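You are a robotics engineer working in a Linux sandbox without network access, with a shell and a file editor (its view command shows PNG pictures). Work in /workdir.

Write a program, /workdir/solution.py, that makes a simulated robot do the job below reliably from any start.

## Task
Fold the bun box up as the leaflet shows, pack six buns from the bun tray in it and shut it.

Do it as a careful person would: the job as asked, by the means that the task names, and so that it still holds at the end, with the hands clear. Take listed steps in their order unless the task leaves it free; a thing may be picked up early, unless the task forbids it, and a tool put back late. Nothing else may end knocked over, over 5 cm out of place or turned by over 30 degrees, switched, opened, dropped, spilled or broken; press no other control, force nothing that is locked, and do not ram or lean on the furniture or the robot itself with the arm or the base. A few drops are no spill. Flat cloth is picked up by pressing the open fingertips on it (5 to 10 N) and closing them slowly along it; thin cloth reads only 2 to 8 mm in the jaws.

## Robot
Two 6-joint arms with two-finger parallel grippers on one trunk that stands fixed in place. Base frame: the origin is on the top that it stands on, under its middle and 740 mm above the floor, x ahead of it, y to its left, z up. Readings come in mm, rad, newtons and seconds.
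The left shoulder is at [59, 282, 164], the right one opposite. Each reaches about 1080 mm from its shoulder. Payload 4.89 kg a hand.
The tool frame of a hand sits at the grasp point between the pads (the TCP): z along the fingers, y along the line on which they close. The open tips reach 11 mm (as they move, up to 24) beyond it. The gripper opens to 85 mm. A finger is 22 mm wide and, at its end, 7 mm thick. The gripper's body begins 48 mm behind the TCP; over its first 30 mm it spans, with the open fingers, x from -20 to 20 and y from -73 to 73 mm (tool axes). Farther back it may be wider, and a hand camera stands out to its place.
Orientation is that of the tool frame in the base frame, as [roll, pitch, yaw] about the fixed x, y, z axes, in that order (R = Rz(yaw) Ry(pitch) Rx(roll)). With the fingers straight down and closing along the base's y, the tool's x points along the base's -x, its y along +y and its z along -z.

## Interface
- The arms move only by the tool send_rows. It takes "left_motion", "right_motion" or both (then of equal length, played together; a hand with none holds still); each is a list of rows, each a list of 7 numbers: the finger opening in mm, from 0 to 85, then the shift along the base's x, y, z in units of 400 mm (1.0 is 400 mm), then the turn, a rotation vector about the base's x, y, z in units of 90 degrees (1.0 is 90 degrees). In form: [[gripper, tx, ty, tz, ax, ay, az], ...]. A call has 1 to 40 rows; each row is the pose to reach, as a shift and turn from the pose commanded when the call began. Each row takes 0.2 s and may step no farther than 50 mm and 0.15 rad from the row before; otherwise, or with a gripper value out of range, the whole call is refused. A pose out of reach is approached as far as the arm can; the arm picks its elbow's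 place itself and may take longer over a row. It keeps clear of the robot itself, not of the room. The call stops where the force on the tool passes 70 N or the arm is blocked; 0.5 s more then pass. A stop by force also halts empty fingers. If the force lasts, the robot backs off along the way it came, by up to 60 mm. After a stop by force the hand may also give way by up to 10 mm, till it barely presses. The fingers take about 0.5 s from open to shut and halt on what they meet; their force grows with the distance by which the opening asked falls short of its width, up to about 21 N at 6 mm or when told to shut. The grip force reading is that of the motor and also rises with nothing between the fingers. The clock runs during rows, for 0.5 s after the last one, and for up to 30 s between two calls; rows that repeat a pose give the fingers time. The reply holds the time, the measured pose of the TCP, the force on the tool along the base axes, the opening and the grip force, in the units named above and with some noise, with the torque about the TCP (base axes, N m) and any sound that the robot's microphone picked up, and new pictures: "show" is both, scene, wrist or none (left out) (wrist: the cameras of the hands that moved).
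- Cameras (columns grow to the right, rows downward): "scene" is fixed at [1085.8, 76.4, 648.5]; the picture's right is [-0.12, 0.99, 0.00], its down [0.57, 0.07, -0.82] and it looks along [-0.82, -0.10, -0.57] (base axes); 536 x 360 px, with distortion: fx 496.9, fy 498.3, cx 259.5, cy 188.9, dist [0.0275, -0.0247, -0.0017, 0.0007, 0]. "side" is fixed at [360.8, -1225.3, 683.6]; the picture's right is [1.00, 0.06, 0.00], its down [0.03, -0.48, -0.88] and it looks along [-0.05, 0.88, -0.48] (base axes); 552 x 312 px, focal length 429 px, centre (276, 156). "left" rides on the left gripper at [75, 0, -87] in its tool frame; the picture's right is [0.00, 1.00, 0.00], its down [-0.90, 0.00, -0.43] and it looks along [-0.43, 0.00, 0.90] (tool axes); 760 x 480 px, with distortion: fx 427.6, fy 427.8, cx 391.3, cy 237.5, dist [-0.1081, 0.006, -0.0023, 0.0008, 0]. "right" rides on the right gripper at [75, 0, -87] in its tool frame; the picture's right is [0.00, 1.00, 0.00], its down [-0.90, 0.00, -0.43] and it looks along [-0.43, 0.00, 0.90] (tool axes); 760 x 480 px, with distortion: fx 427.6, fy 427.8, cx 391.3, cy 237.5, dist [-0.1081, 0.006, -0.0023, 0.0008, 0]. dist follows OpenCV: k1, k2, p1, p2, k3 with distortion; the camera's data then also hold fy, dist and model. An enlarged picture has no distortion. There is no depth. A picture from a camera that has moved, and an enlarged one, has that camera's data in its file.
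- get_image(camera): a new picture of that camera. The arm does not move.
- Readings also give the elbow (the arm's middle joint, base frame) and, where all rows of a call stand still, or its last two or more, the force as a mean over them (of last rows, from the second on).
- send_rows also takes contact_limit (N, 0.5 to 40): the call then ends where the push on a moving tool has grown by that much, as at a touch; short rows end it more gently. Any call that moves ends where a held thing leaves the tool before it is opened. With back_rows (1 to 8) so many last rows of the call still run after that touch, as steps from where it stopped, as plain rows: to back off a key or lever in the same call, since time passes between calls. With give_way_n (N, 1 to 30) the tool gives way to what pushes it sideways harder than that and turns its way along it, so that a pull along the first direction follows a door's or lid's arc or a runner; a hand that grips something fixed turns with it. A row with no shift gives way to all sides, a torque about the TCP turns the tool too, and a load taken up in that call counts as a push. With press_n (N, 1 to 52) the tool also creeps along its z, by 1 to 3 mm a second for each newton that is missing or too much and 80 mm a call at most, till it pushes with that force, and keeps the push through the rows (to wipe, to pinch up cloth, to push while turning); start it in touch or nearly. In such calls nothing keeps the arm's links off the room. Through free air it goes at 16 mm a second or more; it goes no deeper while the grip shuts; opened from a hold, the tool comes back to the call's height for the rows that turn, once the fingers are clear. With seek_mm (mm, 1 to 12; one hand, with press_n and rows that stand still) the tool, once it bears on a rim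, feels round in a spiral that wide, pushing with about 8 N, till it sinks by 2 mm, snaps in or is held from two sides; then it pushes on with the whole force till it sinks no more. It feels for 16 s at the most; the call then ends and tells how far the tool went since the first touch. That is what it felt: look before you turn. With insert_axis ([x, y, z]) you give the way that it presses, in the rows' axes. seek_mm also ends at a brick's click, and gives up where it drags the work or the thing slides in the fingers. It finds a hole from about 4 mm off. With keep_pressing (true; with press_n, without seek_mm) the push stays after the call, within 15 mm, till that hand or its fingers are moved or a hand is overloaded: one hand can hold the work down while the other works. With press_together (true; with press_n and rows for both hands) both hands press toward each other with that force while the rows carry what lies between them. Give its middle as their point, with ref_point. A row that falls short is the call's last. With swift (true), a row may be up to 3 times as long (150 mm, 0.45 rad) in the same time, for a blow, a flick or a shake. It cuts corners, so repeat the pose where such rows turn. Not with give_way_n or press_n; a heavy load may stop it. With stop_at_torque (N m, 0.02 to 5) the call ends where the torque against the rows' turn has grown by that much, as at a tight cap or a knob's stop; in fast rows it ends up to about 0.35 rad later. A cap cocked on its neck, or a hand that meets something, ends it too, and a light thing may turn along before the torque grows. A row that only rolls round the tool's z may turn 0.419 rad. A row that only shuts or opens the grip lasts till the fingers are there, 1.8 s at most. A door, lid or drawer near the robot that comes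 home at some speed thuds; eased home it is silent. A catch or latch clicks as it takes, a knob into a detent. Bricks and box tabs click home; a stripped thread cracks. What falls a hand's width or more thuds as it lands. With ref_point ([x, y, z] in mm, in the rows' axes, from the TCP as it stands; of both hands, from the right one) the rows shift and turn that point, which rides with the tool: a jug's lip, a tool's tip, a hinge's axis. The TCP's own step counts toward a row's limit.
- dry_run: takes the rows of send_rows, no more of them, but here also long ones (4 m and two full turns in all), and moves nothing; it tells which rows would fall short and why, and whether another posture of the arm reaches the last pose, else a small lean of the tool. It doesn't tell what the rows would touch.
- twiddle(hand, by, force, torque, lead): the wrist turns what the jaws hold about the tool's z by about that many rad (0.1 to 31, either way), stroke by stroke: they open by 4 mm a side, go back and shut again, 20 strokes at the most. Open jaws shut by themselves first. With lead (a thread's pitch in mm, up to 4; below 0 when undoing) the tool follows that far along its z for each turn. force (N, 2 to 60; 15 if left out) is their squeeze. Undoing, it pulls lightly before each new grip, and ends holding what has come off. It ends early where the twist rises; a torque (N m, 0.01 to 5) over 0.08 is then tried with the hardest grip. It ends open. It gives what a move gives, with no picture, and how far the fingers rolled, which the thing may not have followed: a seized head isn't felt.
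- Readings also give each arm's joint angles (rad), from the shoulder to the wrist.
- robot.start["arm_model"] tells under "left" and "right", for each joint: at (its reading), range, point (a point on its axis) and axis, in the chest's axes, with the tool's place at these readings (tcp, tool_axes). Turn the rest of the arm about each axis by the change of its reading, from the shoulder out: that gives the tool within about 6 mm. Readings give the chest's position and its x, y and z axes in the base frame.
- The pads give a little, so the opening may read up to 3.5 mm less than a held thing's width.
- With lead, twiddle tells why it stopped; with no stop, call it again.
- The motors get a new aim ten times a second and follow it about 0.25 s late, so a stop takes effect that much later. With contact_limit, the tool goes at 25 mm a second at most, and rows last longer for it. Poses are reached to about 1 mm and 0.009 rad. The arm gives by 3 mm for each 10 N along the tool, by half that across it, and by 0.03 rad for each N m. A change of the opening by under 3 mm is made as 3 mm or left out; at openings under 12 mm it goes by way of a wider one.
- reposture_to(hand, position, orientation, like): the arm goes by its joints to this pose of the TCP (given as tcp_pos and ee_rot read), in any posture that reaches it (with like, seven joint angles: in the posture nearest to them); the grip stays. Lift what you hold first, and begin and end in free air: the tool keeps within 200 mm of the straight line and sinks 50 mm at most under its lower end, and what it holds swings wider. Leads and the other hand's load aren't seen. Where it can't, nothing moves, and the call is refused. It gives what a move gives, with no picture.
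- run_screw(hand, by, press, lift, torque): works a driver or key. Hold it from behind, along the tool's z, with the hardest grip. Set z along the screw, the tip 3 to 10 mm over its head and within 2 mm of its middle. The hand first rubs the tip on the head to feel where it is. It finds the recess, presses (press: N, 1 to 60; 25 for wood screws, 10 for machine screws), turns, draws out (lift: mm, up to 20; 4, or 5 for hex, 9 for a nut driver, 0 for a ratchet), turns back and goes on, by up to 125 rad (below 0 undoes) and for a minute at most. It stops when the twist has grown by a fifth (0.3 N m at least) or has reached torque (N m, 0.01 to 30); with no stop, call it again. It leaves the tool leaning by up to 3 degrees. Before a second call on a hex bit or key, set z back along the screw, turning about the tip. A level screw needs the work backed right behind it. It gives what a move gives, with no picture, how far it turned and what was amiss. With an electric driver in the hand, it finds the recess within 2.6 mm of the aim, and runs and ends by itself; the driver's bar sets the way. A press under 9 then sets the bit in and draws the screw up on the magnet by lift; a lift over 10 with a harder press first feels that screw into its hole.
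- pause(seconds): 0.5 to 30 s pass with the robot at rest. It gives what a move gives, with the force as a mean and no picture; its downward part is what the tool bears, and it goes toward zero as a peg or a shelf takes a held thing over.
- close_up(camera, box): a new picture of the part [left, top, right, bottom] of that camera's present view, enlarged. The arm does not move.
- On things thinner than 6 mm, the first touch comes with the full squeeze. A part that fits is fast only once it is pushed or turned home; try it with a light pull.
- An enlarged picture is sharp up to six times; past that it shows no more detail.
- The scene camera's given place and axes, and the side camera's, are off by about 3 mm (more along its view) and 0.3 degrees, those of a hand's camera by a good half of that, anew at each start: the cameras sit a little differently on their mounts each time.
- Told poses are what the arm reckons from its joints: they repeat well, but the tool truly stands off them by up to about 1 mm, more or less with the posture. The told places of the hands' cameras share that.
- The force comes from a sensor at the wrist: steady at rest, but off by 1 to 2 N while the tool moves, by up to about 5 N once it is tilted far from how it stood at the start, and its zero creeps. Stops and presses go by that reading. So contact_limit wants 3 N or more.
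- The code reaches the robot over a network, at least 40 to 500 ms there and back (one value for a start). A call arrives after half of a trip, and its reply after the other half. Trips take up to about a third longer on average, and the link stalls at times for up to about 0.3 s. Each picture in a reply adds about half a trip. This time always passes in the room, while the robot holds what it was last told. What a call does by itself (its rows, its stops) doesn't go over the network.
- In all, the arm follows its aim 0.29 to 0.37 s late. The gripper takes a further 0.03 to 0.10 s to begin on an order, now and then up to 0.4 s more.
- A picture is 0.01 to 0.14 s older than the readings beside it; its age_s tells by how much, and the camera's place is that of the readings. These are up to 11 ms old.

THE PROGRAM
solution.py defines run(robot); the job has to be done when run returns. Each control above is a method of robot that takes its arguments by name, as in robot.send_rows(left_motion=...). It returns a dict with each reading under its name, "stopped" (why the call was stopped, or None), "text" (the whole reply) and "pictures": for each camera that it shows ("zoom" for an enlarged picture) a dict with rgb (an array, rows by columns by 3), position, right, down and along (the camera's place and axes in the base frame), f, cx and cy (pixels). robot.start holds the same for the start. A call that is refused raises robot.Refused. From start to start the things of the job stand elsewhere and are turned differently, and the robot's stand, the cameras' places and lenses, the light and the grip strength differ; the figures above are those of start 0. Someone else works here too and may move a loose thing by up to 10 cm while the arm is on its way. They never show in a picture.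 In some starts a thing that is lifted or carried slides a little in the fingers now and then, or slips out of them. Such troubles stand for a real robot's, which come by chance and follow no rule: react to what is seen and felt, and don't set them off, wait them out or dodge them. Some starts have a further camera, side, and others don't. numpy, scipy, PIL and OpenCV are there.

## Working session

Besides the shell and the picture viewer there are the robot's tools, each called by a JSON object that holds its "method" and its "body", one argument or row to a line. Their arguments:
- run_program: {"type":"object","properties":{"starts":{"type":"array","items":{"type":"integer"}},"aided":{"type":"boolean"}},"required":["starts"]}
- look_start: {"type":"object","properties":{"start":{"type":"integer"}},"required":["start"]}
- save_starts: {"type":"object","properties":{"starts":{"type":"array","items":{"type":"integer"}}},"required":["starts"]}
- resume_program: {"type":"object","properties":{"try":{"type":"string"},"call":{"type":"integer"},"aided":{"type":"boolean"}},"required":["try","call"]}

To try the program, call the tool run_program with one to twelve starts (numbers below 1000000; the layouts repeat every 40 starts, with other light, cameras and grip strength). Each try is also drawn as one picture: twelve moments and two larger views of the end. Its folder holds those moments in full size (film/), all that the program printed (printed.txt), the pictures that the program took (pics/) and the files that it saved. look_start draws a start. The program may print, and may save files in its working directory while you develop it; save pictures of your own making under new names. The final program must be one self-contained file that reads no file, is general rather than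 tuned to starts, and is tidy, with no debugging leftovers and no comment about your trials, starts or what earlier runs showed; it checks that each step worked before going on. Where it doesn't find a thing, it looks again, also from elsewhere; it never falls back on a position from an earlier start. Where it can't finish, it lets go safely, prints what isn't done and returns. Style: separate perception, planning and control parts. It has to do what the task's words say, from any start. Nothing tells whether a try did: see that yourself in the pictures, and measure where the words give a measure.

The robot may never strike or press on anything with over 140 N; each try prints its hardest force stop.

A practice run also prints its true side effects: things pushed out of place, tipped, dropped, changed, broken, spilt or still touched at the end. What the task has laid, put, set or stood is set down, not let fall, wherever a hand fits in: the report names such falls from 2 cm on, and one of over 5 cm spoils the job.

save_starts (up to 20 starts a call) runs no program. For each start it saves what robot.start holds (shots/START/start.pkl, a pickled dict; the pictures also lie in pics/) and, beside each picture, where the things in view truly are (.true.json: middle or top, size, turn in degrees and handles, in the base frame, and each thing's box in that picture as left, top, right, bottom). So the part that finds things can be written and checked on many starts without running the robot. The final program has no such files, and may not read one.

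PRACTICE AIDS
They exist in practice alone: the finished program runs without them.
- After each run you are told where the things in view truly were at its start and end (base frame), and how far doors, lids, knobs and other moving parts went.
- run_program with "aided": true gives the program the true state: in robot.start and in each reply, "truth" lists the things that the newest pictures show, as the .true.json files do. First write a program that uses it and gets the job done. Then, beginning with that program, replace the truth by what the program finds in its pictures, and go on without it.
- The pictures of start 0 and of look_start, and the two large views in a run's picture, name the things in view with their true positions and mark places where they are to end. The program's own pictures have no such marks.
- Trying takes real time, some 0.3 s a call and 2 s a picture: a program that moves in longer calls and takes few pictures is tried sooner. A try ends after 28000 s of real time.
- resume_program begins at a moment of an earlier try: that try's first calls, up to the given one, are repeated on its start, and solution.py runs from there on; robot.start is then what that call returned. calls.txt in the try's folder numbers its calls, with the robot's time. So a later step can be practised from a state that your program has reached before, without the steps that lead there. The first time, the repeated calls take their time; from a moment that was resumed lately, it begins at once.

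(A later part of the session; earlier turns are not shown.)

```bash
cd /workdir && cat src/20_arm.py src/32_room.py
```

```text
# ---------------------------------------------------------------- model: the arms

Pose = namedtuple('Pose', 'p R gap')
Capsules = namedtuple('Capsules', 'a b r')

SIDE = {'left': 1, 'right': -1}
SHOULDER = {hand: vec(60, 420 * side, 164) for hand, side in SIDE.items()}
UPPER_ARM, FOREARM, WRIST_OFFSET, WRIST_LINK, WRIST_TO_TCP = 425, 392.2, 133.3, 100, 242
CAMERA_TILT = 25.5

# The capsules of an arm: shoulder, upper arm, elbow, forearm, two wrist links, and from HAND on
# the hand's body, palm, camera, two knuckles and, from FINGERS on, two fingers.
ARM_RADII = vec(66, 52, 58, 42, 48, 41, 40, 22, 21, 11, 11, 11, 11)
KEPT_FREE = vec(21, 24, 42, 12, 17, 0, 4, 0, 0, 0, 0, 0, 0)  # by the controller, between the arms
WRIST, HAND, FINGERS = 4, 6, 11


def capsules(*items):
    a, b, r = zip(*items)
    return Capsules(np.array(a, float), np.array(b, float), np.array(r, float))


def join(*groups):
    return Capsules(*(np.concatenate(field) for field in zip(*groups)))


def some(group, index):
    return Capsules(group.a[..., index, :], group.b[..., index, :], group.r[index])


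MAST = capsules(((25, 0, 20), (-200, 0, 900), 22), ((0, 0, 0), (0, 0, 25), 50),
                ((15, 0, 70), (-90, 0, 70), 35))
PEDESTAL = {hand: capsules((at - 164 * UP, at, 76)) for hand, at in SHOULDER.items()}


def distances(one, two):
    """From each capsule of one group to each of another; both may come in batches."""
    a, u, b, v = (np.asarray(part, np.float32)
                  for part in (one.a, one.b - one.a, two.a, two.b - two.a))

    def pairs(p, q):
        return np.tensordot(p, q, (-1, -1)) if q.ndim == 2 else p @ q.swapaxes(-1, -2)

    uu, vv = dot(u, u)[..., None] + 1e-3, dot(v, v)[..., None, :] + 1e-3
    uv, uw = pairs(u, v), dot(u, a)[..., None] - pairs(u, b)
    vw = pairs(a, v) - dot(v, b)[..., None, :]
    ww = dot(a, a)[..., None] + dot(b, b)[..., None, :] - 2 * pairs(a, b)
    s = np.clip((uv * vw - vv * uw) / (1.00001 * uu * vv - uv * uv), 0, 1)
    t = np.clip((uv * s + vw) / vv, 0, 1)
    s = np.clip((uv * t - uw) / uu, 0, 1)
    apart = np.sqrt(abs(ww + s * (s * uu + 2 * (uw - t * uv)) + t * (t * vv - 2 * vw)))
    return apart - np.float32(one.r[:, None] + two.r)


def clearance(one, two):
    return distances(one, two).min((-1, -2))


def tip_reach(gap):
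    """How far the fingertips stand out beyond the TCP at this opening."""
    return 24 + 57.15 * (np.sqrt(1 - (np.asarray(gap) / 114.3 - 0.0924) ** 2) - 0.9957)


def tool_axes(along, closing):
    z = unit(along)
    y = unit(closing - z * dot(closing, z))
    return np.column_stack([np.cross(y, z), y, z])


def tip_at(point, R, gap=0):
    return Pose(point - R[:, 2] * tip_reach(gap), R, gap)


def shifted(pose, by):
    return pose._replace(p=pose.p + by)


def stack(poses):
    return Pose(*(np.array(field, float) for field in zip(*poses)))


def placed(spot, pose):
    """Poses given in the box frame, in the base frame; a batch of spots adds a first axis."""
    spot = np.asarray(spot, float)
    spot = spot.reshape(spot.shape[:-1] + (1,) * np.ndim(pose.gap) + (3,))
    M = yaw_matrix(spot[..., 2])
    p = dot(M, pose.p[..., None, :]) + spot * vec(1, 1, 0)
    return Pose(p, M @ pose.R, pose.gap + 0 * p[..., 0])


def hand_segments(pose):
    """The two ends of each capsule from HAND on."""
    p, (x, y, z) = pose.p, np.moveaxis(pose.R, -1, 0)
    gap = np.asarray(pose.gap, float)[..., None]
    wide = gap / 85
    ends = [(p - 255 * z, p - 135 * z), (p - 76 * z - 22 * y, p - 76 * z + 22 * y),
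            (p + 82 * x - 98 * z, p + 45 * x - 116 * z)]
    ends += [(p + s * (52 + 13 * wide) * y - (62 + 22 * wide) * z,
              p + s * (22 + 44 * wide) * y - (26 + 12 * wide) * z) for s in (1, -1)]
    ends += [(p + s * (gap / 2 + 4) * y - (45 + 5 * wide) * z,
              p + s * (gap / 2 + 2) * y + (tip_reach(gap) - 10) * z) for s in (1, -1)]
    return ends


def as_capsules(ends, radii):
    return Capsules(*(np.stack(np.broadcast_arrays(*field), -2) for field in zip(*ends)), radii)


def hand_capsules(pose):
    return as_capsules(hand_segments(pose), ARM_RADII[HAND:])


def wrist_axes(hand, p, z):
    """The wrist's centre from the shoulder, the arm's plane and the axis of the fifth joint."""
    side = SIDE[hand]
    wrist = p - WRIST_TO_TCP * z - SHOULDER[hand]
    out = np.maximum(norm(wrist[..., :2]), WRIST_OFFSET + 1)
    swing = np.degrees(np.arctan2(wrist[..., 1], wrist[..., 0])
                       + side * np.arcsin(WRIST_OFFSET / out))
    ahead = heading(swing)
    inward = side * np.cross(ahead, UP)
    return wrist, swing, ahead, inward, side * unit(np.cross(inward, z))


class Arm:
    """The joint angles and the capsules of an arm at a pose, or at a batch of poses."""

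    def __init__(self, hand, pose):
        z, x = pose.R[..., 2], pose.R[..., 0]
        wrist, self.swing, ahead, inward, fifth = wrist_axes(hand, pose.p, z)
        span = wrist - WRIST_LINK * fifth
        far, high = dot(span, ahead), span[..., 2]
        self.bend = np.degrees(np.arccos(np.clip(
            (far ** 2 + high ** 2 - UPPER_ARM ** 2 - FOREARM ** 2) / (2 * UPPER_ARM * FOREARM),
            -1, 1)))
        self.lean = np.degrees(np.arctan2(far, high) - np.arctan2(
            FOREARM * sin(self.bend), UPPER_ARM + FOREARM * cos(self.bend)))
        self.roll = np.degrees(np.arctan2(dot(np.cross(fifth, x), z), -dot(fifth, x)))
        base = SHOULDER[hand]
        elbow = base + UPPER_ARM * (ahead * sin(self.lean)[..., None]
                                    + UP * cos(self.lean)[..., None])
        centre = base + wrist
        first = centre - WRIST_LINK * fifth - WRIST_OFFSET * inward
        ends = [(base + 38 * inward, base + 150 * inward),
                (base + 138 * inward, elbow + 138 * inward),
                (elbow + 20 * inward, elbow + 145 * inward), (elbow, first),
                (first, first + 110 * inward), (centre - 122 * fifth, centre)]
        self.hand = hand
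        self.body = as_capsules(ends + hand_segments(pose), ARM_RADII)

    def own_margin(self):
        """How far the arm is from its joints' ends and from its own pedestal and shoulder."""
        joints = np.minimum.reduce([2 * (168 - abs(self.roll)), 3 * (160 - self.bend),
                                    self.bend - 15, 160 - abs(self.swing)])
        return np.minimum.reduce([
            joints,
            clearance(some(self.body, slice(WRIST, None)), PEDESTAL[self.hand]) - 16,
            clearance(some(self.body, slice(WRIST + 1, None)), some(self.body, slice(2))) - 20])


def rolled(hand, p, z, roll):
    """The tool's axes, given its z and the angle of the last joint."""
    fifth = wrist_axes(hand, p, z)[4]
    x = np.cross(z, fifth) * sin(roll)[..., None] - fifth * cos(roll)[..., None]
    return np.stack([x, np.cross(z, x), z], -1)


def stance_of(hand, pose):
    """A pose as numbers between which the arm moves well.

    They are the TCP's bearing and distance from the shoulder, its height, two tilts and the roll.
    """
    out = pose.p - SHOULDER[hand]
    bearing = np.degrees(np.arctan2(out[1], out[0]))
    tilts = (pose.R[:, 2] @ yaw_matrix(bearing))[:2]
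    return vec(bearing, norm(out[:2]), pose.p[2], *tilts, Arm(hand, pose).roll)


def posed(hand, stances, gap):
    bearing, out, height, ahead, aside, roll = np.moveaxis(stances, -1, 0)
    p = SHOULDER[hand] * (1, 1, 0) + out[..., None] * heading(bearing) + height[..., None] * UP
    z = np.stack([ahead, aside, -np.sqrt(1 - ahead ** 2 - aside ** 2)], -1)
    z = dot(yaw_matrix(bearing), z[..., None, :])
    return Pose(p, rolled(hand, p, z, roll), gap + 0 * roll)


def in_ring(image, step, inner, outer):
    """The mean of a map between two distances from each of its points."""
    span = np.arange(-44, 45, step)
    radius = np.hypot(*np.meshgrid(span, span))
    ring = (radius >= inner) & (radius < outer)
    return cv2.filter2D(np.float32(image), -1, ring / ring.sum(), borderType=cv2.BORDER_CONSTANT)


def search_tray(views):
    """The tray's spot, from the pattern of its buns, and how clearly each bun shows."""
    step, best = 4, (-np.inf,)
    maps = [view.from_above(view.brown, BUN_LEVEL, step) for view in views]
    crust = (sum(np.clip(4 * (brown - 1.3), -1, 1) * seen for brown, seen in maps)
             / (sum(seen for _, seen in maps) + 0.1))
    scores = 0.6 * in_ring(crust, step, 0, 28) - 0.4 * in_ring(crust, step, 35, 44)
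    for yaw in range(0, 180, 2):
        shifts = np.int_(np.round(to_world((0, 0, yaw), TRAY_PLACES)[:, :2] / step))
        each = np.array([np.roll(scores, -shift, (0, 1)) for shift in shifts])
        total = np.maximum(each, 0).sum(0)
        i, j = np.unravel_index(total.argmax(), total.shape)
        best = max(best, (total[i, j], i, j, yaw, list(each[:, i, j])))
    return vec(*(TABLE_LOW + (vec(*best[1:3]) + 0.5) * step), best[3]), vec(*best[4])


def find_buns(view):
    """The buns that a close view shows, the clearest first: brown discs with specks of sugar."""
    step, buns = 2, []
    brown, seen = view.from_above(view.brown, BUN_LEVEL, step)
    plain = cv2.morphologyEx(brown, cv2.MORPH_CLOSE, np.ones((5, 5)))
    crust = np.float32(np.clip(4 * (plain - 1.55), -1, 1) * seen)
    specks = np.clip(plain - brown - 0.2, 0, 0.5) * seen * (plain > 1.3)
    sugar = np.clip((in_ring(specks, step, 0, 20) - in_ring(specks, step, 22, 30)) / 0.08, -1, 1)
    while True:
        disc = 0.8 * in_ring(crust, step, 18, 31) - 0.2 * in_ring(crust, step, 35, 42)
        scores = disc + 0.25 * cv2.GaussianBlur(sugar, (0, 0), 2)
        if scores.max() < 0.7:
            return buns
        i, j = np.unravel_index(scores.argmax(), scores.shape)
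        buns.append(vec(*(TABLE_LOW + (vec(i, j) + 0.5) * step), 0))
        cv2.circle(crust, (int(j), int(i)), BUN_RADIUS // step, -1, -1)


def follow_tray(tray, before, now):
    """Where the tray stands now: it has been moved if its buns have moved as one."""
    if min(len(before), len(now)) < 2:
        return tray
    shifts = vec(5, 5, 3) * list(itertools.product(range(-22, 23), range(-22, 23), range(-8, 9)))
    spots = tray + shifts
    places = to_local(tray, before) @ yaw_matrix(spots[:, 2]).swapaxes(1, 2) + (spots * (1, 1, 0))[:, None]
    misses = np.minimum(norm(places[:, :, None] - np.array(now)).min(1), 15).sum(1)
    return spots[np.argmin(misses + 14 * shifts.any(1) + norm(shifts) / 20)]


def shows_bun(view, place):
    """From -1 to 1: how much a close view shows a bun at a place."""
    points = place + BUN_LEVEL * UP + np.vstack([r * heading(np.arange(0, 360, 15)) for r in (15, 22)])
    return np.mean(np.sign(sample(view.brown, view.project(points)[None]) - 1.55) * view.sees(points))


# The leaflet's pictures as ellipses: the middle (across and up the board), half axes and slant.
LEAFLET_PICTURES = [(u, 223, 45, 21, 25) for u in (-151, -50, 51, 152)] + [
    (-150, 143, 41, 23, 20), (-53, 143, 45, 24, -25), (52, 143, 42, 25, 35), (152, 141, 32, 33, 0),
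    (-148, 55, 44, 25, -10), (-28, 54, 54, 32, -10), (126, 51, 50, 38, 0)]


def on_leaflet(points):
    u, v = np.transpose(points)
    return np.stack([u, v * sin(LEAFLET_LEAN), v * cos(LEAFLET_LEAN)], -1)


def spots_near(spot, across, along, turned):
    """A grid of spots round this one, over these ranges in its own frame."""
    grid = np.array(list(itertools.product(range(-across, across + 1, 20),
                                           range(-along, along + 1, 20), [0])))
    return np.vstack([to_world(spot, grid) + (spot[2] + yaw) * UP
                      for yaw in range(-turned, turned + 1, 5)])


def leaflet_marks(step):
    """Points on the leaflet, and their colour: from -1 on the paper to 1 on a picture."""
    grid = np.array(list(itertools.product(np.arange(-200, 201, step), np.arange(12, 280, step), [0])))
    radius = np.min([norm(to_local((u, v, slant), grid)[:, :2] / half)
                     for u, v, *half, slant in LEAFLET_PICTURES], 0)
    return on_leaflet(grid[:, :2]), np.clip(4 * (1 - radius), -1, 1)


def search_leaflet(views, spots):
    """The spot of the leaflet's foot, near one of these spots, and how well it matches (up to 1)."""
    images = [np.dstack([cv2.GaussianBlur(np.clip(view.brown, 0, 1.2), (0, 0), 1.5), view.uncovered()])
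              for view in views]

    def scores(spots, marks, colour):
        feet = spots * vec(1, 1, 0)
        points = marks @ yaw_matrix(spots[:, 2]).swapaxes(1, 2) + feet[:, None]
        total, weight = 0, 0.6
        for view, image in zip(views, images):
            pixels = view.project(points)
            brown, free = np.moveaxis(sample(image, pixels), -1, 0)
            facing = dot(unit(view.origin - feet), heading(spots[:, 2] - 90) + UP / 2) > 0.3
            seen = view.frames(pixels) * (free > 0.9) * facing[:, None]
            one, two = (seen * (values - (values * seen).sum(1, keepdims=True)
                                / (seen.sum(1, keepdims=True) + 1e-6)) for values in (brown, colour))
            total = total + seen.mean(1) * dot(one, two) / (norm(one) * norm(two) + 0.5)
            weight = weight + seen.mean(1)
        return total / weight

    for size, step in ((1, 28.5), (0.5, 20), (0.3, 12.5), (0.15, 12.5), (0, 10)):
        pattern = leaflet_marks(step)
        found = in_parts(lambda part: scores(part, *pattern), spots)
        best = spots[np.argsort(-found)[:int(1 + 30 * size)]]
        spots = (best[:, None] + size * vec(10, 10, 2.5) * list(
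            itertools.product((-1, 0, 1), repeat=3))).reshape(-1, 3)
    return best[0], found.max()


def search_table_edge(views, leaflet, on_table):
    """The table's front edge: the sharp step in colour that the views agree on at the table's height.

    Gives a spot on the edge with y toward the wall, and by how much that line beats all others.
    """
    step, maps, lines = 2, [], []
    for view in views:
        colour = np.dstack([view.light / 0.05, view.brown / 0.15]).astype(np.float32)
        without_joints = cv2.medianBlur(cv2.morphologyEx(colour, cv2.MORPH_CLOSE, np.ones((5, 5))), 3)
        colour, seen = view.from_above(without_joints, 0, step)
        bare = cv2.erode(np.uint8(seen & (colour[..., 1] < 4)), np.ones((7, 7)), borderValue=0)
        maps.append(np.dstack([colour, bare]).astype(np.float32))
    for yaw in leaflet[2] + np.arange(-32, 32, 0.5):
        inward = heading(yaw + 90)
        foot = leaflet[:2] @ inward[:2]
        offsets = np.arange(foot - 740, min(foot - 460, np.min(on_table @ inward)), step)
        if len(offsets) < 5:
            continue
        points = np.arange(-800, 800, 8)[:, None] * heading(yaw) + offsets[:, None, None] * inward
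        cells = ((points[..., :2] - TABLE_LOW) / step - 0.5)[..., ::-1]
        total = 0
        for view, image in zip(views, maps):
            strip = sample(image, cells)
            slope = cv2.blur((strip[2:] - strip[:-2])[..., :2], (9, 1))
            sharp = np.minimum(norm(slope) - norm(cv2.blur(slope, (1, 15))), 1)
            votes = ((sharp - 0.3) * strip[1:-1, :, 2]).sum(1)
            total = total + cv2.dilate(votes, np.ones(1 + 2 * int(view.error))).ravel()
        lines += zip(total, offsets[1:], itertools.repeat(yaw))
    best, offset, yaw = max(lines, default=(0, 0, 0))
    rival = max((score for score, at, _ in lines if abs(at - offset) > 25), default=0)
    return offset * heading(yaw + 90) + yaw * UP, best - max(rival, 0)
```

```bash
cd /workdir && cat src/40_room.py src/46_route.py
```

```text
# ---------------------------------------------------------------- planning: the room

TABLE_DEPTH = 890
ARMS_APART = 8
MAP_STEP = 3
PASSING_OUT, PASSING_HEIGHTS = (280, 310, 340, 420, 520, 620), (150, 210, 280, 350)


def grown(group, by):
    return group._replace(r=group.r + by)


def middle_of(group):
    return Capsules((2 * group.a + group.b) / 3, (group.a + 2 * group.b) / 3, group.r)


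def lying(spot, group):
    return Capsules(to_world(spot, group.a), to_world(spot, group.b), group.r)


def rectangle_distance(spot, points, middle, half):
    beyond = abs(to_local(spot, points)[..., :2] - middle) - half
    return norm(np.maximum(beyond, 0)) + np.minimum(beyond.max(-1), 0)


def leaflet_distance(spot, points):
    return rectangle_distance(spot, points, (0, 100), (LEAFLET_HALF_WIDTH, 100))


def box_capsules(folds):
    """The edges and diagonals of the panels that stand off the table, in the box frame."""
    items = [((0, 0, -50), (0, 0, -50), 0)]
    for name, frame in panel_frames(folds).items():
        corners = on_panel(frame, PANELS[name].outline)
        if corners[:, 2].max() > 8 and name != 'rim':
            items += [(corners[i - 1], corners[i], 2) for i in range(len(corners))]
            items += [(corners[i], corners[i + 2], 2) for i in range(2)]
    return capsules(*items)


def box_points(*shapes):
    """Points along the box's edges in each of these shapes, in the box frame."""
    points = np.vstack([on_panel(frame, np.vstack([along_outline(PANELS[name].outline, 35)[0],
                                                   PANELS[name].outline]))
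                        for folds in shapes for name, frame in panel_frames(folds).items()])
    return points[np.unique(np.round(points / (12, 12, 45) + (0, 0, 0.4)), axis=0,
                            return_index=True)[1]]


def bun_capsule(bun):
    return capsules((bun + 10 * UP, bun + 10 * UP, BUN_RADIUS + 3))


class Caution:
    """What is kept free round the robot's body and between the arms; more once that was too little."""

    def __init__(self):
        self.forget()

    def forget(self):
        extra = KEPT_FREE[:, None] + ARMS_APART / 2 + np.zeros(len(KEPT_FREE))
        extra[:HAND + 1, HAND + 1] += 16
        self.to_body, self.to_arm = 0, np.float32(extra + extra.T)

    def learn(self, blocked):
        if 'other arm' not in str(blocked):
            self.to_body += 8
            return
        margins = distances(*blocked.bodies) - self.to_arm
        margins[HAND + 1:, HAND + 1:] = np.inf
        more = np.where(margins < margins.min() + 10, np.maximum(margins, 0) + 14, 0)
        self.to_arm += np.maximum(more, more.T)

    def between(self, one, two):
        """The margin between two arms; `two` may hold several poses."""
        return (distances(one, two) - np.tile(self.to_arm, len(two.r) // len(ARM_RADII))).min((-1, -2))


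class Room:
    """What the arms and the box have to keep clear of. A margin below 0 is too close."""

    def __init__(self, edge, leaflet, tray, buns, caution, home=None):
        """`home` is the leaflet's own place, which is kept free while it stands elsewhere."""
        self.edge, self.leaflet, self.tray, self.buns = edge, leaflet, tray, buns
        self.caution, self.home = caution, leaflet if home is None else home
        across = LEAFLET_HALF_WIDTH - 10
        self.board = lying(leaflet, capsules(*[(*on_leaflet([(-across, v), (across, v)]), 42)
                                               for v in np.linspace(20, LEAFLET_LENGTH - 15, 6)]))
        self.free = self.free_maps()
        self.swings = dict.fromkeys(HANDS, (-180, 180))
        self.swings = {hand: self.swing_range(hand) for hand in HANDS}

    def having(self, **changes):
        return Room(**{'edge': self.edge, 'leaflet': self.leaflet, 'tray': self.tray,
                       'buns': self.buns, 'caution': self.caution, 'home': self.home, **changes})

    def swing_range(self, hand):
        """How far an arm can swing to each side before the room stops it."""
        for inward in (10, 30, 50):
            stances = np.array([[[(way * bearing - SIDE[hand] * inward, out, height, 0, 0, 0)
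                                  for bearing in range(0, 160, 2)]
                                 for out, height in itertools.product(PASSING_OUT, PASSING_HEIGHTS)]
                                for way in (-1, 1)], float)
            arm = Arm(hand, posed(hand, stances, 0))
            passed = arm.swing[np.minimum.accumulate(self.arm_margin(arm), -1) > 0]
            if len(passed):
                break
        return passed.min(initial=0), passed.max(initial=0)

    def keep_within(self, room):
        """Lets the arms swing only as far as they could in another room as well."""
        self.swings = {hand: np.clip(self.swings[hand], *room.swings[hand]) for hand in HANDS}

    def inside(self, points):
        """How far points lie in from the table's front edge."""
        return to_local(self.edge, points)[..., 1]

    def on_tray(self, bun):
        return rectangle_distance(self.tray, bun, 0, TRAY_HALF) < 0

    def things(self, but=None):
        """The tray, the buns and the leaflet, as what a hand may not touch; but for one of them.

        The fingers that take a bun from the tray stay above its rim.
        """
        things = [bun_capsule(bun) for bun in self.buns if bun is not but]
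        if but is None or but is self.board or not self.on_tray(but):
            rim = vec(*(TRAY_HALF - 4), 6) * [(1, 1, 1), (1, -1, 1), (-1, -1, 1), (-1, 1, 1)]
            things.append(lying(self.tray, capsules(*[(rim[i - 1], rim[i], 11) for i in range(4)])))
        return join(*things, *[self.board] * (but is not self.board))

    def leaflet_margin(self, body):
        """How far the shoulder and the upper arm are from the leaflet and the room behind it."""
        up = body.b[..., 1, :] - body.a[..., 1, :]
        points = [body.a[..., 0, :], body.b[..., 0, :], body.a[..., 1, :] + up / 6,
                  body.a[..., 1, :] + up / 3]
        x, y, z = np.moveaxis(to_local(self.leaflet, points), -1, 0)
        outside = np.stack([z * sin(LEAFLET_LEAN) - y * cos(LEAFLET_LEAN),
                            abs(x) - LEAFLET_HALF_WIDTH,
                            y * sin(LEAFLET_LEAN) + z * cos(LEAFLET_LEAN) - LEAFLET_LENGTH], -1)
        return (norm(np.maximum(outside, 0)) + np.minimum(outside.max(-1), 0)).min(0) - 62

    def arm_margin(self, arm, things=None):
        body = arm.body
        depth = np.maximum(self.inside(body.a), self.inside(body.b)) + body.r
        height = (np.minimum(body.a[..., 2], body.b[..., 2]) - body.r)[..., WRIST:FINGERS]
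        fixed = join(grown(MAST, 10), grown(PEDESTAL[other(arm.hand)], 20))
        low, high = self.swings[arm.hand]
        return np.minimum.reduce([
            8 * np.minimum(arm.swing - low, high - arm.swing) + 10,
            arm.own_margin() - 6 - self.caution.to_body / 2,
            clearance(some(body, slice(2, None)), fixed) - self.caution.to_body,
            clearance(middle_of(some(body, [WRIST - 1])), MAST) - 56 - self.caution.to_body,
            TABLE_DEPTH - 15 - depth.max(-1), height.min(-1), self.leaflet_margin(body),
            clearance(some(body, slice(2, HAND)), self.board),
            clearance(some(body, slice(HAND, None)), things or self.things())])

    def free_maps(self):
        """From above: the margin of card that lies flat, stands as a wall, or stands higher.

        Flat card slides under the robot's feet.
        """
        at = table_grid(0, MAP_STEP)
        flat = np.minimum.reduce([
            rectangle_distance(self.tray, at, 0, TRAY_HALF) - 8, TABLE_DEPTH - 20 - self.inside(at),
            leaflet_distance(self.leaflet, at) - 25, leaflet_distance(self.home, at) - 25])
        base = np.minimum(*(norm(at[..., :2] - shoulder[:2]) for shoulder in SHOULDER.values()))
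        mast = [norm(at - x * X) - radius for x, radius in ((30, 45), (0, 60), (-60, 70))]
        wall = np.minimum.reduce([flat, *mast, base - 88])
        return np.stack([flat, wall, np.minimum(wall, base - 215)])

    def box_margin(self, spots, points):
        """The margin of the box's points at each of the spots."""
        at = (points[:, 0] + 1j * points[:, 1]) * np.exp(1j * np.radians(spots[:, 2:]))
        cells = [np.clip(np.int_((part + spots[:, i:i + 1] - TABLE_LOW[i]) / MAP_STEP),
                         0, self.free.shape[1 + i] - 1) for i, part in enumerate((at.real, at.imag))]
        return self.free[(np.digitize(points[:, 2], (5, 90)), *cells)].min(1) - self.caution.to_body / 2

    def support(self, spots, points):
        """How far the outermost of these points of the box frame lies inside the table's edge."""
        at = dot(yaw_matrix(spots[:, 2])[:, None], np.asarray(points, float)[..., None, :])
        return self.inside(at + (spots * (1, 1, 0))[:, None]).min(-1)
# ---------------------------------------------------------------- planning: routes through the air

ROUTE_STEP = vec(40, 40, 40, 0.1, 0.1, 6)  # of the TCP in three directions, the tilts and the roll


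def along_route(corners):
    """Stances close enough together to be rows. The arm gets time to reach each corner."""
    stances = [corners[0]]
    for one, two in zip(corners, corners[1:]):
        change = (two - one) / ROUTE_STEP
        change[0] *= np.radians(max(one[1], two[1]))
        turned = norm(change[3:5]) + abs(change[5]) + abs(two[0] - one[0]) / ROUTE_STEP[5]
        count = int(np.ceil(max(norm(change[:3]), 0.8 * turned) - 0.01))
        stances += list(np.linspace(one, two, count + 1)[1:]) + [two] * (count > 0)
    return np.array(stances)


def detours(one, two, random):
    """Corners of routes from one stance to another, the plainest first."""
    yield [one, two]
    routes = []
    for height, out in itertools.product((0, *PASSING_HEIGHTS), (0, *PASSING_OUT)):
        lifted = [np.r_[end[:2], max(end[2], height), end[3:]] for end in (one, two)]
        passing = [vec(end[0], out, *end[2:3], 0, 0, end[5]) if out else end for end in lifted]
        routes.append([one, lifted[0], *passing, lifted[1], two])
        for roll in (one[5], two[5], 0):
            routes.append([one, lifted[0], *(np.r_[end[:5], roll] for end in passing), lifted[1], two])
    yield from sorted(routes, key=lambda corners: len(along_route(corners)))
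    for _ in range(150):
        vias = [vec(end[0], 450, 270, 0, 0, 0) + vec(25, 170, 110, 0.4, 0.4, 140)
                * random.uniform(-1, 1, 6) for end in (one, two)]
        yield [one, *vias, two]


def plan_route(room, things, hand, start, goal, obstacle, random):
    """The poses that take a hand past the other arm, which stands still; None if there is no way."""
    def margins(poses):
        arm = Arm(hand, poses)
        return np.minimum(room.arm_margin(arm, things), room.caution.between(arm.body, obstacle))

    ends = margins(stack([start._replace(gap=goal.gap), goal]))
    if ends[1] < -12:
        return None
    best = (0, None)
    for corners in detours(stance_of(hand, start), stance_of(hand, goal), random):
        poses = posed(hand, along_route(corners), goal.gap)
        margin, rows = margins(poses), np.arange(len(poses.gap))
        least = np.minimum(ends[0] + 3 * rows, ends[1] + 3 * np.maximum(rows[::-1] - 1, 0)) - 3
        spare = np.where(margin < np.minimum(least, 15), margin, 15).min()
        if spare > best[0]:
            best = spare, [Pose(*pose) for pose in zip(*poses)][1:] + [goal]
        if spare >= 15:
            break
    return best[1]


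def parking(room, things, hand, pose, busy):
    """Poses in which an arm is well out of the way of `busy`, the nearest first."""
    now = stance_of(hand, pose)
    stances = np.array([(bearing, out, height, 0, 0, np.clip(now[5], -120, 120))
                        for bearing in range(-135, 136, 15) for out in (380, 500)
                        for height in (220, 330)], float)
    poses = posed(hand, stances, pose.gap)
    arm = Arm(hand, poses)
    apart = room.caution.between(arm.body, busy)
    costs = ([len(along_route([now, stance])) for stance in stances] - np.minimum(apart, 150) / 20
             + tight(apart - 12))
    free = (room.arm_margin(arm, things) > 15) & (apart > 0)
    return [rows_of(poses, i) for i in np.argsort(costs) if free[i]]


def swept(hand, poses):
    """The capsules of an arm at all of these poses."""
    body = Arm(hand, poses).body
    count = body.a[..., 0, 0].size
    return Capsules(body.a.reshape(-1, 3), body.b.reshape(-1, 3), np.tile(body.r, count))


def plan_travel(room, things, now, goals, coming, random):
    """Legs (hand, poses), one after the other, that take each hand to the first of its goal poses.

    A hand without goals makes way for all of the other's, and for the things that are `coming`.
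    """
    def legs(stops):
        at, found = dict(now), []
        for hand, goal in stops:
            if goal is not at[hand]:
                obstacle = Arm(other(hand), at[other(hand)]).body
                found.append((hand, plan_route(room, things, hand, at[hand], goal, obstacle, random)))
                if not found[-1][1]:
                    return None
            at[hand] = goal
        return found

    ends = {hand: [rows_of(poses, 0)] for hand, poses in goals.items()}
    for idle in set(HANDS) - set(goals):
        busy, body = swept(other(idle), goals[other(idle)]), Arm(idle, now[idle]).body
        clear = room.caution.between(body, busy) > 22 and all(
            clearance(some(body, slice(WRIST, None)), thing) > 15 for thing in coming)
        places = parking(room, join(things, *coming), idle, now[idle], busy)
        ends[idle] = [now[idle]] * int(clear) + places[:12:3]
    pairs = [dict(zip(HANDS, pair)) for pair in itertools.product(*(ends[hand] for hand in HANDS))]
    plans = [[(first, pair[first]), (other(first), pair[other(first)])]
             for pair in pairs for first in HANDS]
    for stops in plans[:2 * len(pairs)]:
        (first, goal), (second, _) = stops
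        busy = swept(first, stack([now[first], goal]))
        plans += [[(second, aside)] + stops
                  for aside in parking(room, things, second, now[second], busy)[:15:5]]
    for stops in plans:
        found = legs(stops)
        if found is not None:
            return found
    raise NoRoom('no way for the arms')


def plan_waiting(room, things, hand, goal, busy, obstacle, random):
    """Where a hand can wait clear of `busy`, and its route from there to a goal."""
    for pose in parking(room, things, hand, goal, busy)[:10]:
        if route := plan_route(room, things, hand, pose, goal, obstacle, random):
            return pose, route
    raise Trouble('no way for the second hand')
```

```bash
cd /workdir && cat src/44_plan.py
```

```text
# ---------------------------------------------------------------- planning: where the box goes

Task = namedtuple('Task', 'name hands')
State = namedtuple('State', 'spot folds stages')  # within a stage, the tasks may come in any order
Choice = namedtuple('Choice', 'cost step spot hand work hold')
Carry = namedtuple('Carry', 'hand grip path')
Turn = namedtuple('Turn', 'carries choice then')

STEADY = [(0, -10, 0), (0, 50, 0)]  # the box's weight bears between these points


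def tight(margin):
    """The cost of a narrow margin."""
    return 4 * np.maximum(20 - margin, 0)


def rows_of(pose, index):
    return Pose(*(field[index] for field in pose))


def arm_rows(arm, index):
    return Capsules(arm.body.a[index], arm.body.b[index], arm.body.r)


def each_placed(spots, pose):
    """Like placed, but with poses of their own for each spot."""
    M = yaw_matrix(spots[:, 2])[:, None]
    return Pose(dot(M, pose.p[..., None, :]) + (spots * (1, 1, 0))[:, None], M @ pose.R, pose.gap)


def work_margin(room, spots, hand, work):
    """The margin of one arm that goes one way, with the box at each of the spots."""
    margin = room.support(spots, work.bears) - 12
    if work.touch:
        finger, edge = (room.support(spots, [point]) for point in work.touch)
        margin = np.minimum(margin, 4 * np.maximum(finger - 4, -8 - np.maximum(finger, edge)))
    for part in (slice(2), slice(2, None)):
        open_ = np.flatnonzero(margin > 0)
        if len(open_):
            arm = Arm(hand, placed(spots[open_], rows_of(work.poses, part)))
            margin[open_] = np.minimum(margin[open_], room.arm_margin(arm).min(1))
    return margin


def with_holds(room, step, hand, spots, options, spare, random, tries=2500):
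    """Pairs options (spot, work, margin) with ways for the other hand to hold the box."""
    s, w, margin = options
    each = max(1, tries // len(s))
    o, h = np.array([(i, k) for i in range(len(s))
                     for k in random.permutation(step.pairs[w[i]])[:each]], int).reshape(-1, 2).T
    holder = Arm(other(hand), each_placed(spots[s[o]], rows_of(step.holding, h)))
    bears = np.array([hold.bears[0] for hold in step.holds])[h, None]
    margin = np.minimum.reduce([margin[o], room.arm_margin(holder).min(1),
                                room.support(spots[s[o]], bears) - 25])
    worker = Arm(hand, each_placed(spots[s], stack([step.works[k].poses for k in w])))
    first = step.works[0].alone
    for i, j in [(first, 0)] + [(i, -1) for i in range(first, worker.roll.shape[1])]:
        left = np.flatnonzero(margin > spare)
        apart = room.caution.between(arm_rows(worker, (o[left], i)), arm_rows(holder, (left, j)))
        margin[left] = np.minimum(margin[left], apart)
    return [(s[o[k]], w[o[k]], margin[k], step.holds[h[k]]) for k in np.flatnonzero(margin > spare)]


def choose(room, step, hand, spots, costs, spare, random):
    """The cheapest way for a hand to do a step with the box at one of the spots, or None."""
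    place = room.box_margin(spots, step.points)
    usable = np.flatnonzero(place > spare - 5)
    options = [(s, w, margin, None) for w, work in enumerate(step.works) if len(usable)
               for s, margin in zip(usable, work_margin(room, spots[usable], hand, work))
               if margin > spare]
    if options and step.holds:
        columns = [np.array(column) for column in list(zip(*options))[:3]]
        options = with_holds(room, step, hand, spots, columns, spare, random)
    choices = []
    for s, w, margin, hold in options:
        cost = costs[s] + step.works[w].cost + tight(min(margin, place[s] + 10))
        if hold:
            cost += hold.cost + step.works[w].beside(hold) / 2
        choices.append(Choice(cost, step, spots[s], hand, step.works[w], hold))
    return cheapest(choices)


def cheapest(choices):
    return min(filter(None, choices), key=lambda choice: choice.cost, default=None)


class Moves:
    """The spots that the box can be slid to from where it lies, and the way to each."""

    CELL = vec(25, 25, 5)

    def __init__(self, room, spot, folds):
        self.room, self.grips = room, grips_of(folds)
        turns = np.arange(-36, 36) if folds else [0]
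        cells = np.stack(np.meshgrid(np.arange(-20, 21), np.arange(-20, 21), turns), -1).reshape(-1, 3)
        spots, home = spot + cells * self.CELL, ~cells.any(1)
        margin = np.minimum(room.support(spots, STEADY) - 40, 700 - norm(spots[:, :2]))
        points, on_table = box_points(folds), margin > -20
        margin[on_table] = np.minimum(margin[on_table],
                                      in_parts(lambda part: room.box_margin(part, points), spots[on_table]))
        keep = (margin > min(0, margin[home][0] - 1)) | home
        self.spots, self.margin = spots[keep], np.maximum(margin[keep], 1)
        self.links = self.link(cells[keep])
        self.costs = np.where(home[keep], 0, np.inf)
        self.near = np.isfinite(self.spread(self.costs, self.margin)[0])
        self.legs = {}

    def link(self, cells):
        """The pairs of neighbouring cells, and how far they lie apart."""
        cells = cells - cells.min(0) + 1
        number = np.full(cells.max(0) + 2, -1)
        number[tuple(cells.T)] = np.arange(len(cells))
        if number.shape[2] > 3:
            number[..., 0], number[..., -1] = number[..., -2], number[..., 1]
        links = []
        for way in itertools.product((-1, 0, 1), repeat=3):
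            ahead = number[tuple((cells + way).T)]
            there = np.flatnonzero(ahead >= 0)
            links.append((there, ahead[there], 0 * there + norm(self.CELL * way * (1, 1, 3)) / 4))
        return [np.concatenate(column) for column in zip(*links)]

    def spread(self, costs, margin):
        """The least cost of each spot from starts with these costs, and the spot before it."""
        one, two, length = self.links
        free, starts, count = margin[two] > 0, np.flatnonzero(np.isfinite(costs)), len(costs)
        weights = np.r_[length[free] * (1 + tight(margin[two[free]]) / 40), costs[starts] + 100]
        graph = csr_matrix((weights, (np.r_[one[free], 0 * starts + count], np.r_[two[free], starts])),
                           (count + 1,) * 2)
        return [found[:count] for found in dijkstra(graph, indices=count, return_predecessors=True)]

    def arm_margin(self, hand, poses, which):
        return in_parts(lambda spots: self.room.arm_margin(Arm(hand, placed(spots, poses))), self.spots[which])

    def extend(self, leans):
        """Adds the spots that one more leg reaches, with a grip that leans so. Gives the new ones."""
        before, legs = self.costs.copy(), dict(self.legs)
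        taken = np.flatnonzero(np.isfinite(before))
        for hand, grip in itertools.product(HANDS, self.grips):
            if grip.lean not in leans:
                continue
            starts, margin = before + grip.cost, self.margin * self.near
            starts[taken[self.arm_margin(hand, grip.poses, taken).min(1) < 0]] = np.inf
            if np.isinf(starts).all():
                continue
            margin[self.near] = np.minimum(margin[self.near], self.arm_margin(hand, grip.down, self.near))
            costs, previous = self.spread(starts, margin)
            better = np.flatnonzero(costs < self.costs)
            self.costs[better] = costs[better]
            self.legs.update(dict.fromkeys(better, (hand, grip, previous, legs)))
        new = np.flatnonzero(np.isinf(before) & np.isfinite(self.costs))
        return new[np.argsort(self.costs[new])]

    def samples(self, random, best):
        """Batches of ever costlier spots, for as long as they may beat the best choice so far."""
        for leans in ([0], [0, -25, 25], [0, -25, 25]):
            order = self.extend(leans)
            order = order[random.random(len(order)) < 250 / np.arange(1, len(order) + 1) ** 0.8]
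            for part in np.array_split(order, 1 + len(order) // 150):
                if len(part) and not (best() and best().cost < self.costs[part[0]] + 40):
                    yield part
            if best():
                return

    def carries(self, spot):
        found, legs, index = [], self.legs, norm(self.spots - spot).argmin()
        while index in legs:
            hand, grip, previous, legs = legs[index]
            path = [index]
            while previous[path[0]] < len(previous):
                path.insert(0, previous[path[0]])
            found, index = [Carry(hand, grip, self.spots[path])] + found, path[0]
        return found


def without(stages, name, hand):
    """The stages that are left once a hand has done all it can of the tasks of this name."""
    first = tuple(task for task in stages[0] if task.name != name or hand not in task.hands)
    return (first,) * bool(first) + stages[1:]


def cell_of(spot):
    return round(spot[0]), round(spot[1]), round(spot[2]) % 360


class Planner:
    """Finds the order of the tasks, the spot and the hands for each, and the carries between them."""

    def __init__(self, room, tried, random):
        self.room, self.tried, self.random = room, tried, random
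        self.dead_ends = set()

    def options(self, state):
        """Each step that may come next, with a hand to do it."""
        steps = {name: make_step(name, state.folds) for name in dict(state.stages[0])}
        for name, step in steps.items():
            for i, work in enumerate(step.works):
                work.cost += 30 * self.tried[name, i]
        return [(steps[name], hand) for name, hand in
                sorted({(task.name, hand) for task in state.stages[0] for hand in task.hands})]

    def best_at(self, state, options, spots, costs, spare):
        choices = []
        for step, hand in options:
            left = without(state.stages, step.name, hand)
            allowed = [(left, cell_of(spot)) not in self.dead_ends for spot in spots]
            choices.append(choose(self.room, step, hand, spots[allowed], costs[allowed], spare, self.random))
        return cheapest(choices)

    def next_turn(self, state):
        """The cheapest turn from a state. If there is none, notes a dead end."""
        options, carries = self.options(state), []
        best = self.best_at(state, options, state.spot[None], vec(0), 0)
        if not best or best.cost > 120:
            moves = Moves(self.room, state.spot, state.folds)
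            for part in moves.samples(self.random, lambda: best):
                choice = self.best_at(state, options, moves.spots[part], moves.costs[part], 5)
                if choice and (not best or choice.cost < best.cost):
                    best, carries = choice, moves.carries(choice.spot)
            if not best:
                self.dead_ends |= {(state.stages, cell_of(spot))
                                   for spot in moves.spots[np.isfinite(moves.costs)]}
                return None
        return Turn(carries, best, State(best.spot, best.step.after,
                                         without(state.stages, best.step.name, best.hand)))

    def plan(self, start):
        """The turns that do the whole job; where there is no room for that, as many as there is for."""
        turns, longest, setbacks = [], [], 0
        while setbacks < 8:
            state = turns[-1].then if turns else start
            if not state.stages:
                break
            if following := self.next_turn(state):
                turns = turns + [following]
                longest = max(longest, turns, key=len)
            else:
                turns, setbacks = turns[:-1], setbacks + (1 if turns else 4)
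        return longest if setbacks >= 8 else turns


def still_fits(room, spot, choice, random):
    step = choice.step.only(choice.work, choice.hold)
    return bool(choose(room, step, choice.hand, spot[None], [0], -5, random))


def leaflet_aside(room):
    """Where the leaflet leaves the nearer shoulder free to swing, and by how much more it then can."""
    hand = min(HANDS, key=lambda hand: norm(SHOULDER[hand][:2] - room.leaflet[:2]))
    away = -np.sign(to_local(room.leaflet, SHOULDER[hand])[0]) * heading(room.leaflet[2])
    spots = [room.leaflet + shift * away for shift in (60, 85, 110, 135, 160)]
    gains = [np.ptp(room.having(leaflet=spot).swings[hand]) - np.ptp(room.swings[hand]) for spot in spots]
    enough = next(spot for spot, gain in zip(spots, gains) if gain > max(gains) - 3)
    return enough + 20 * away, max(gains)


def plan_leaflet_grips(room, things, goal, tried):
    """Hands and grips with which to slide the leaflet to a goal, the best first."""
    options, rooms = [], (room, room.having(leaflet=goal))
    for hand, slant in itertools.product(HANDS, (-45, -35, -20, 0, 20, 35, 45)):
        grips = [LeafletGrip(slant, *way)
                 for way in itertools.product(range(-195, 196, 15), (0, 10, 17, 24, 31), (1, -1))]
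        poses = stack([grip.poses for grip in grips])
        margins = np.minimum(*(each.arm_margin(Arm(hand, placed(each.leaflet, poses)), things).min(1)
                               for each in rooms))
        costs = np.where(margins > -10, tight(margins + 5) + [grip.cost for grip in grips], np.inf)
        options.append((costs.min() + 20 * tried['leaflet', slant], hand, grips[costs.argmin()]))
    return [option[1:] for option in sorted(options, key=lambda option: option[0]) if option[0] < np.inf]


def plan_bun_grips(room, things, bun, now):
    """For each hand that can take a bun, its best poses over and round it. They lean only if they must."""
    grips, floor = {}, TRAY_FLOOR * room.on_tray(bun)
    for leans in ([0], [-7, 7], [-14, 14]):
        Rs = [tool_axes(leaning(heading(yaw + 90), lean), heading(yaw))
              for lean in leans for yaw in range(0, 360, 15)]
        poses = [around_bun(bun, R, floor)._replace(gap=gap) for R in Rs for gap in (70, 60)]
        both = stack([stack([hover(pose, 125), pose]) for pose in poses])
        for hand in HANDS:
            arm = Arm(hand, both)
            margin = room.arm_margin(arm, things).min(1)
            costs = tight(margin) - 2 * both.gap[:, 1] + abs(arm.roll[:, 1] - Arm(hand, now[hand]).roll) / 10
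            if margin.max() > 0:
                grips[hand] = rows_of(both, np.where(margin > 0, costs, np.inf).argmin())
        if grips:
            break
    return grips


def plan_looks(room, things, now, point):
    """Hands and poses from which a hand's camera looks down on a point, the best first."""
    options = []
    for hand in HANDS:
        Rs = [tool_axes(DOWN, heading(yaw)) for yaw in range(0, 360, 30)]
        aside = [(distance, distance * heading(way)) for distance in (0, 60, 120, 180)
                 for way in range(0, 360, 45 if distance else 360)]
        poses = stack([Pose(vec(*point[:2], 240 + distance / 2) + shift + 45 * R[:, 0], R, 85)
                       for distance, shift in aside for R in Rs])
        arm = Arm(hand, poses)
        costs = (np.repeat([distance for distance, _ in aside], len(Rs)) + norm(poses.p - now[hand].p) / 10
                 + abs(arm.roll - stance_of(hand, now[hand])[5]) / 6)
        costs[room.arm_margin(arm, things) < 15] = np.inf
        options += [(costs[i], hand, rows_of(poses, i)) for i in np.argsort(costs)[:1] if costs[i] < np.inf]
    return [option[1:] for option in sorted(options, key=lambda option: option[0])]
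```

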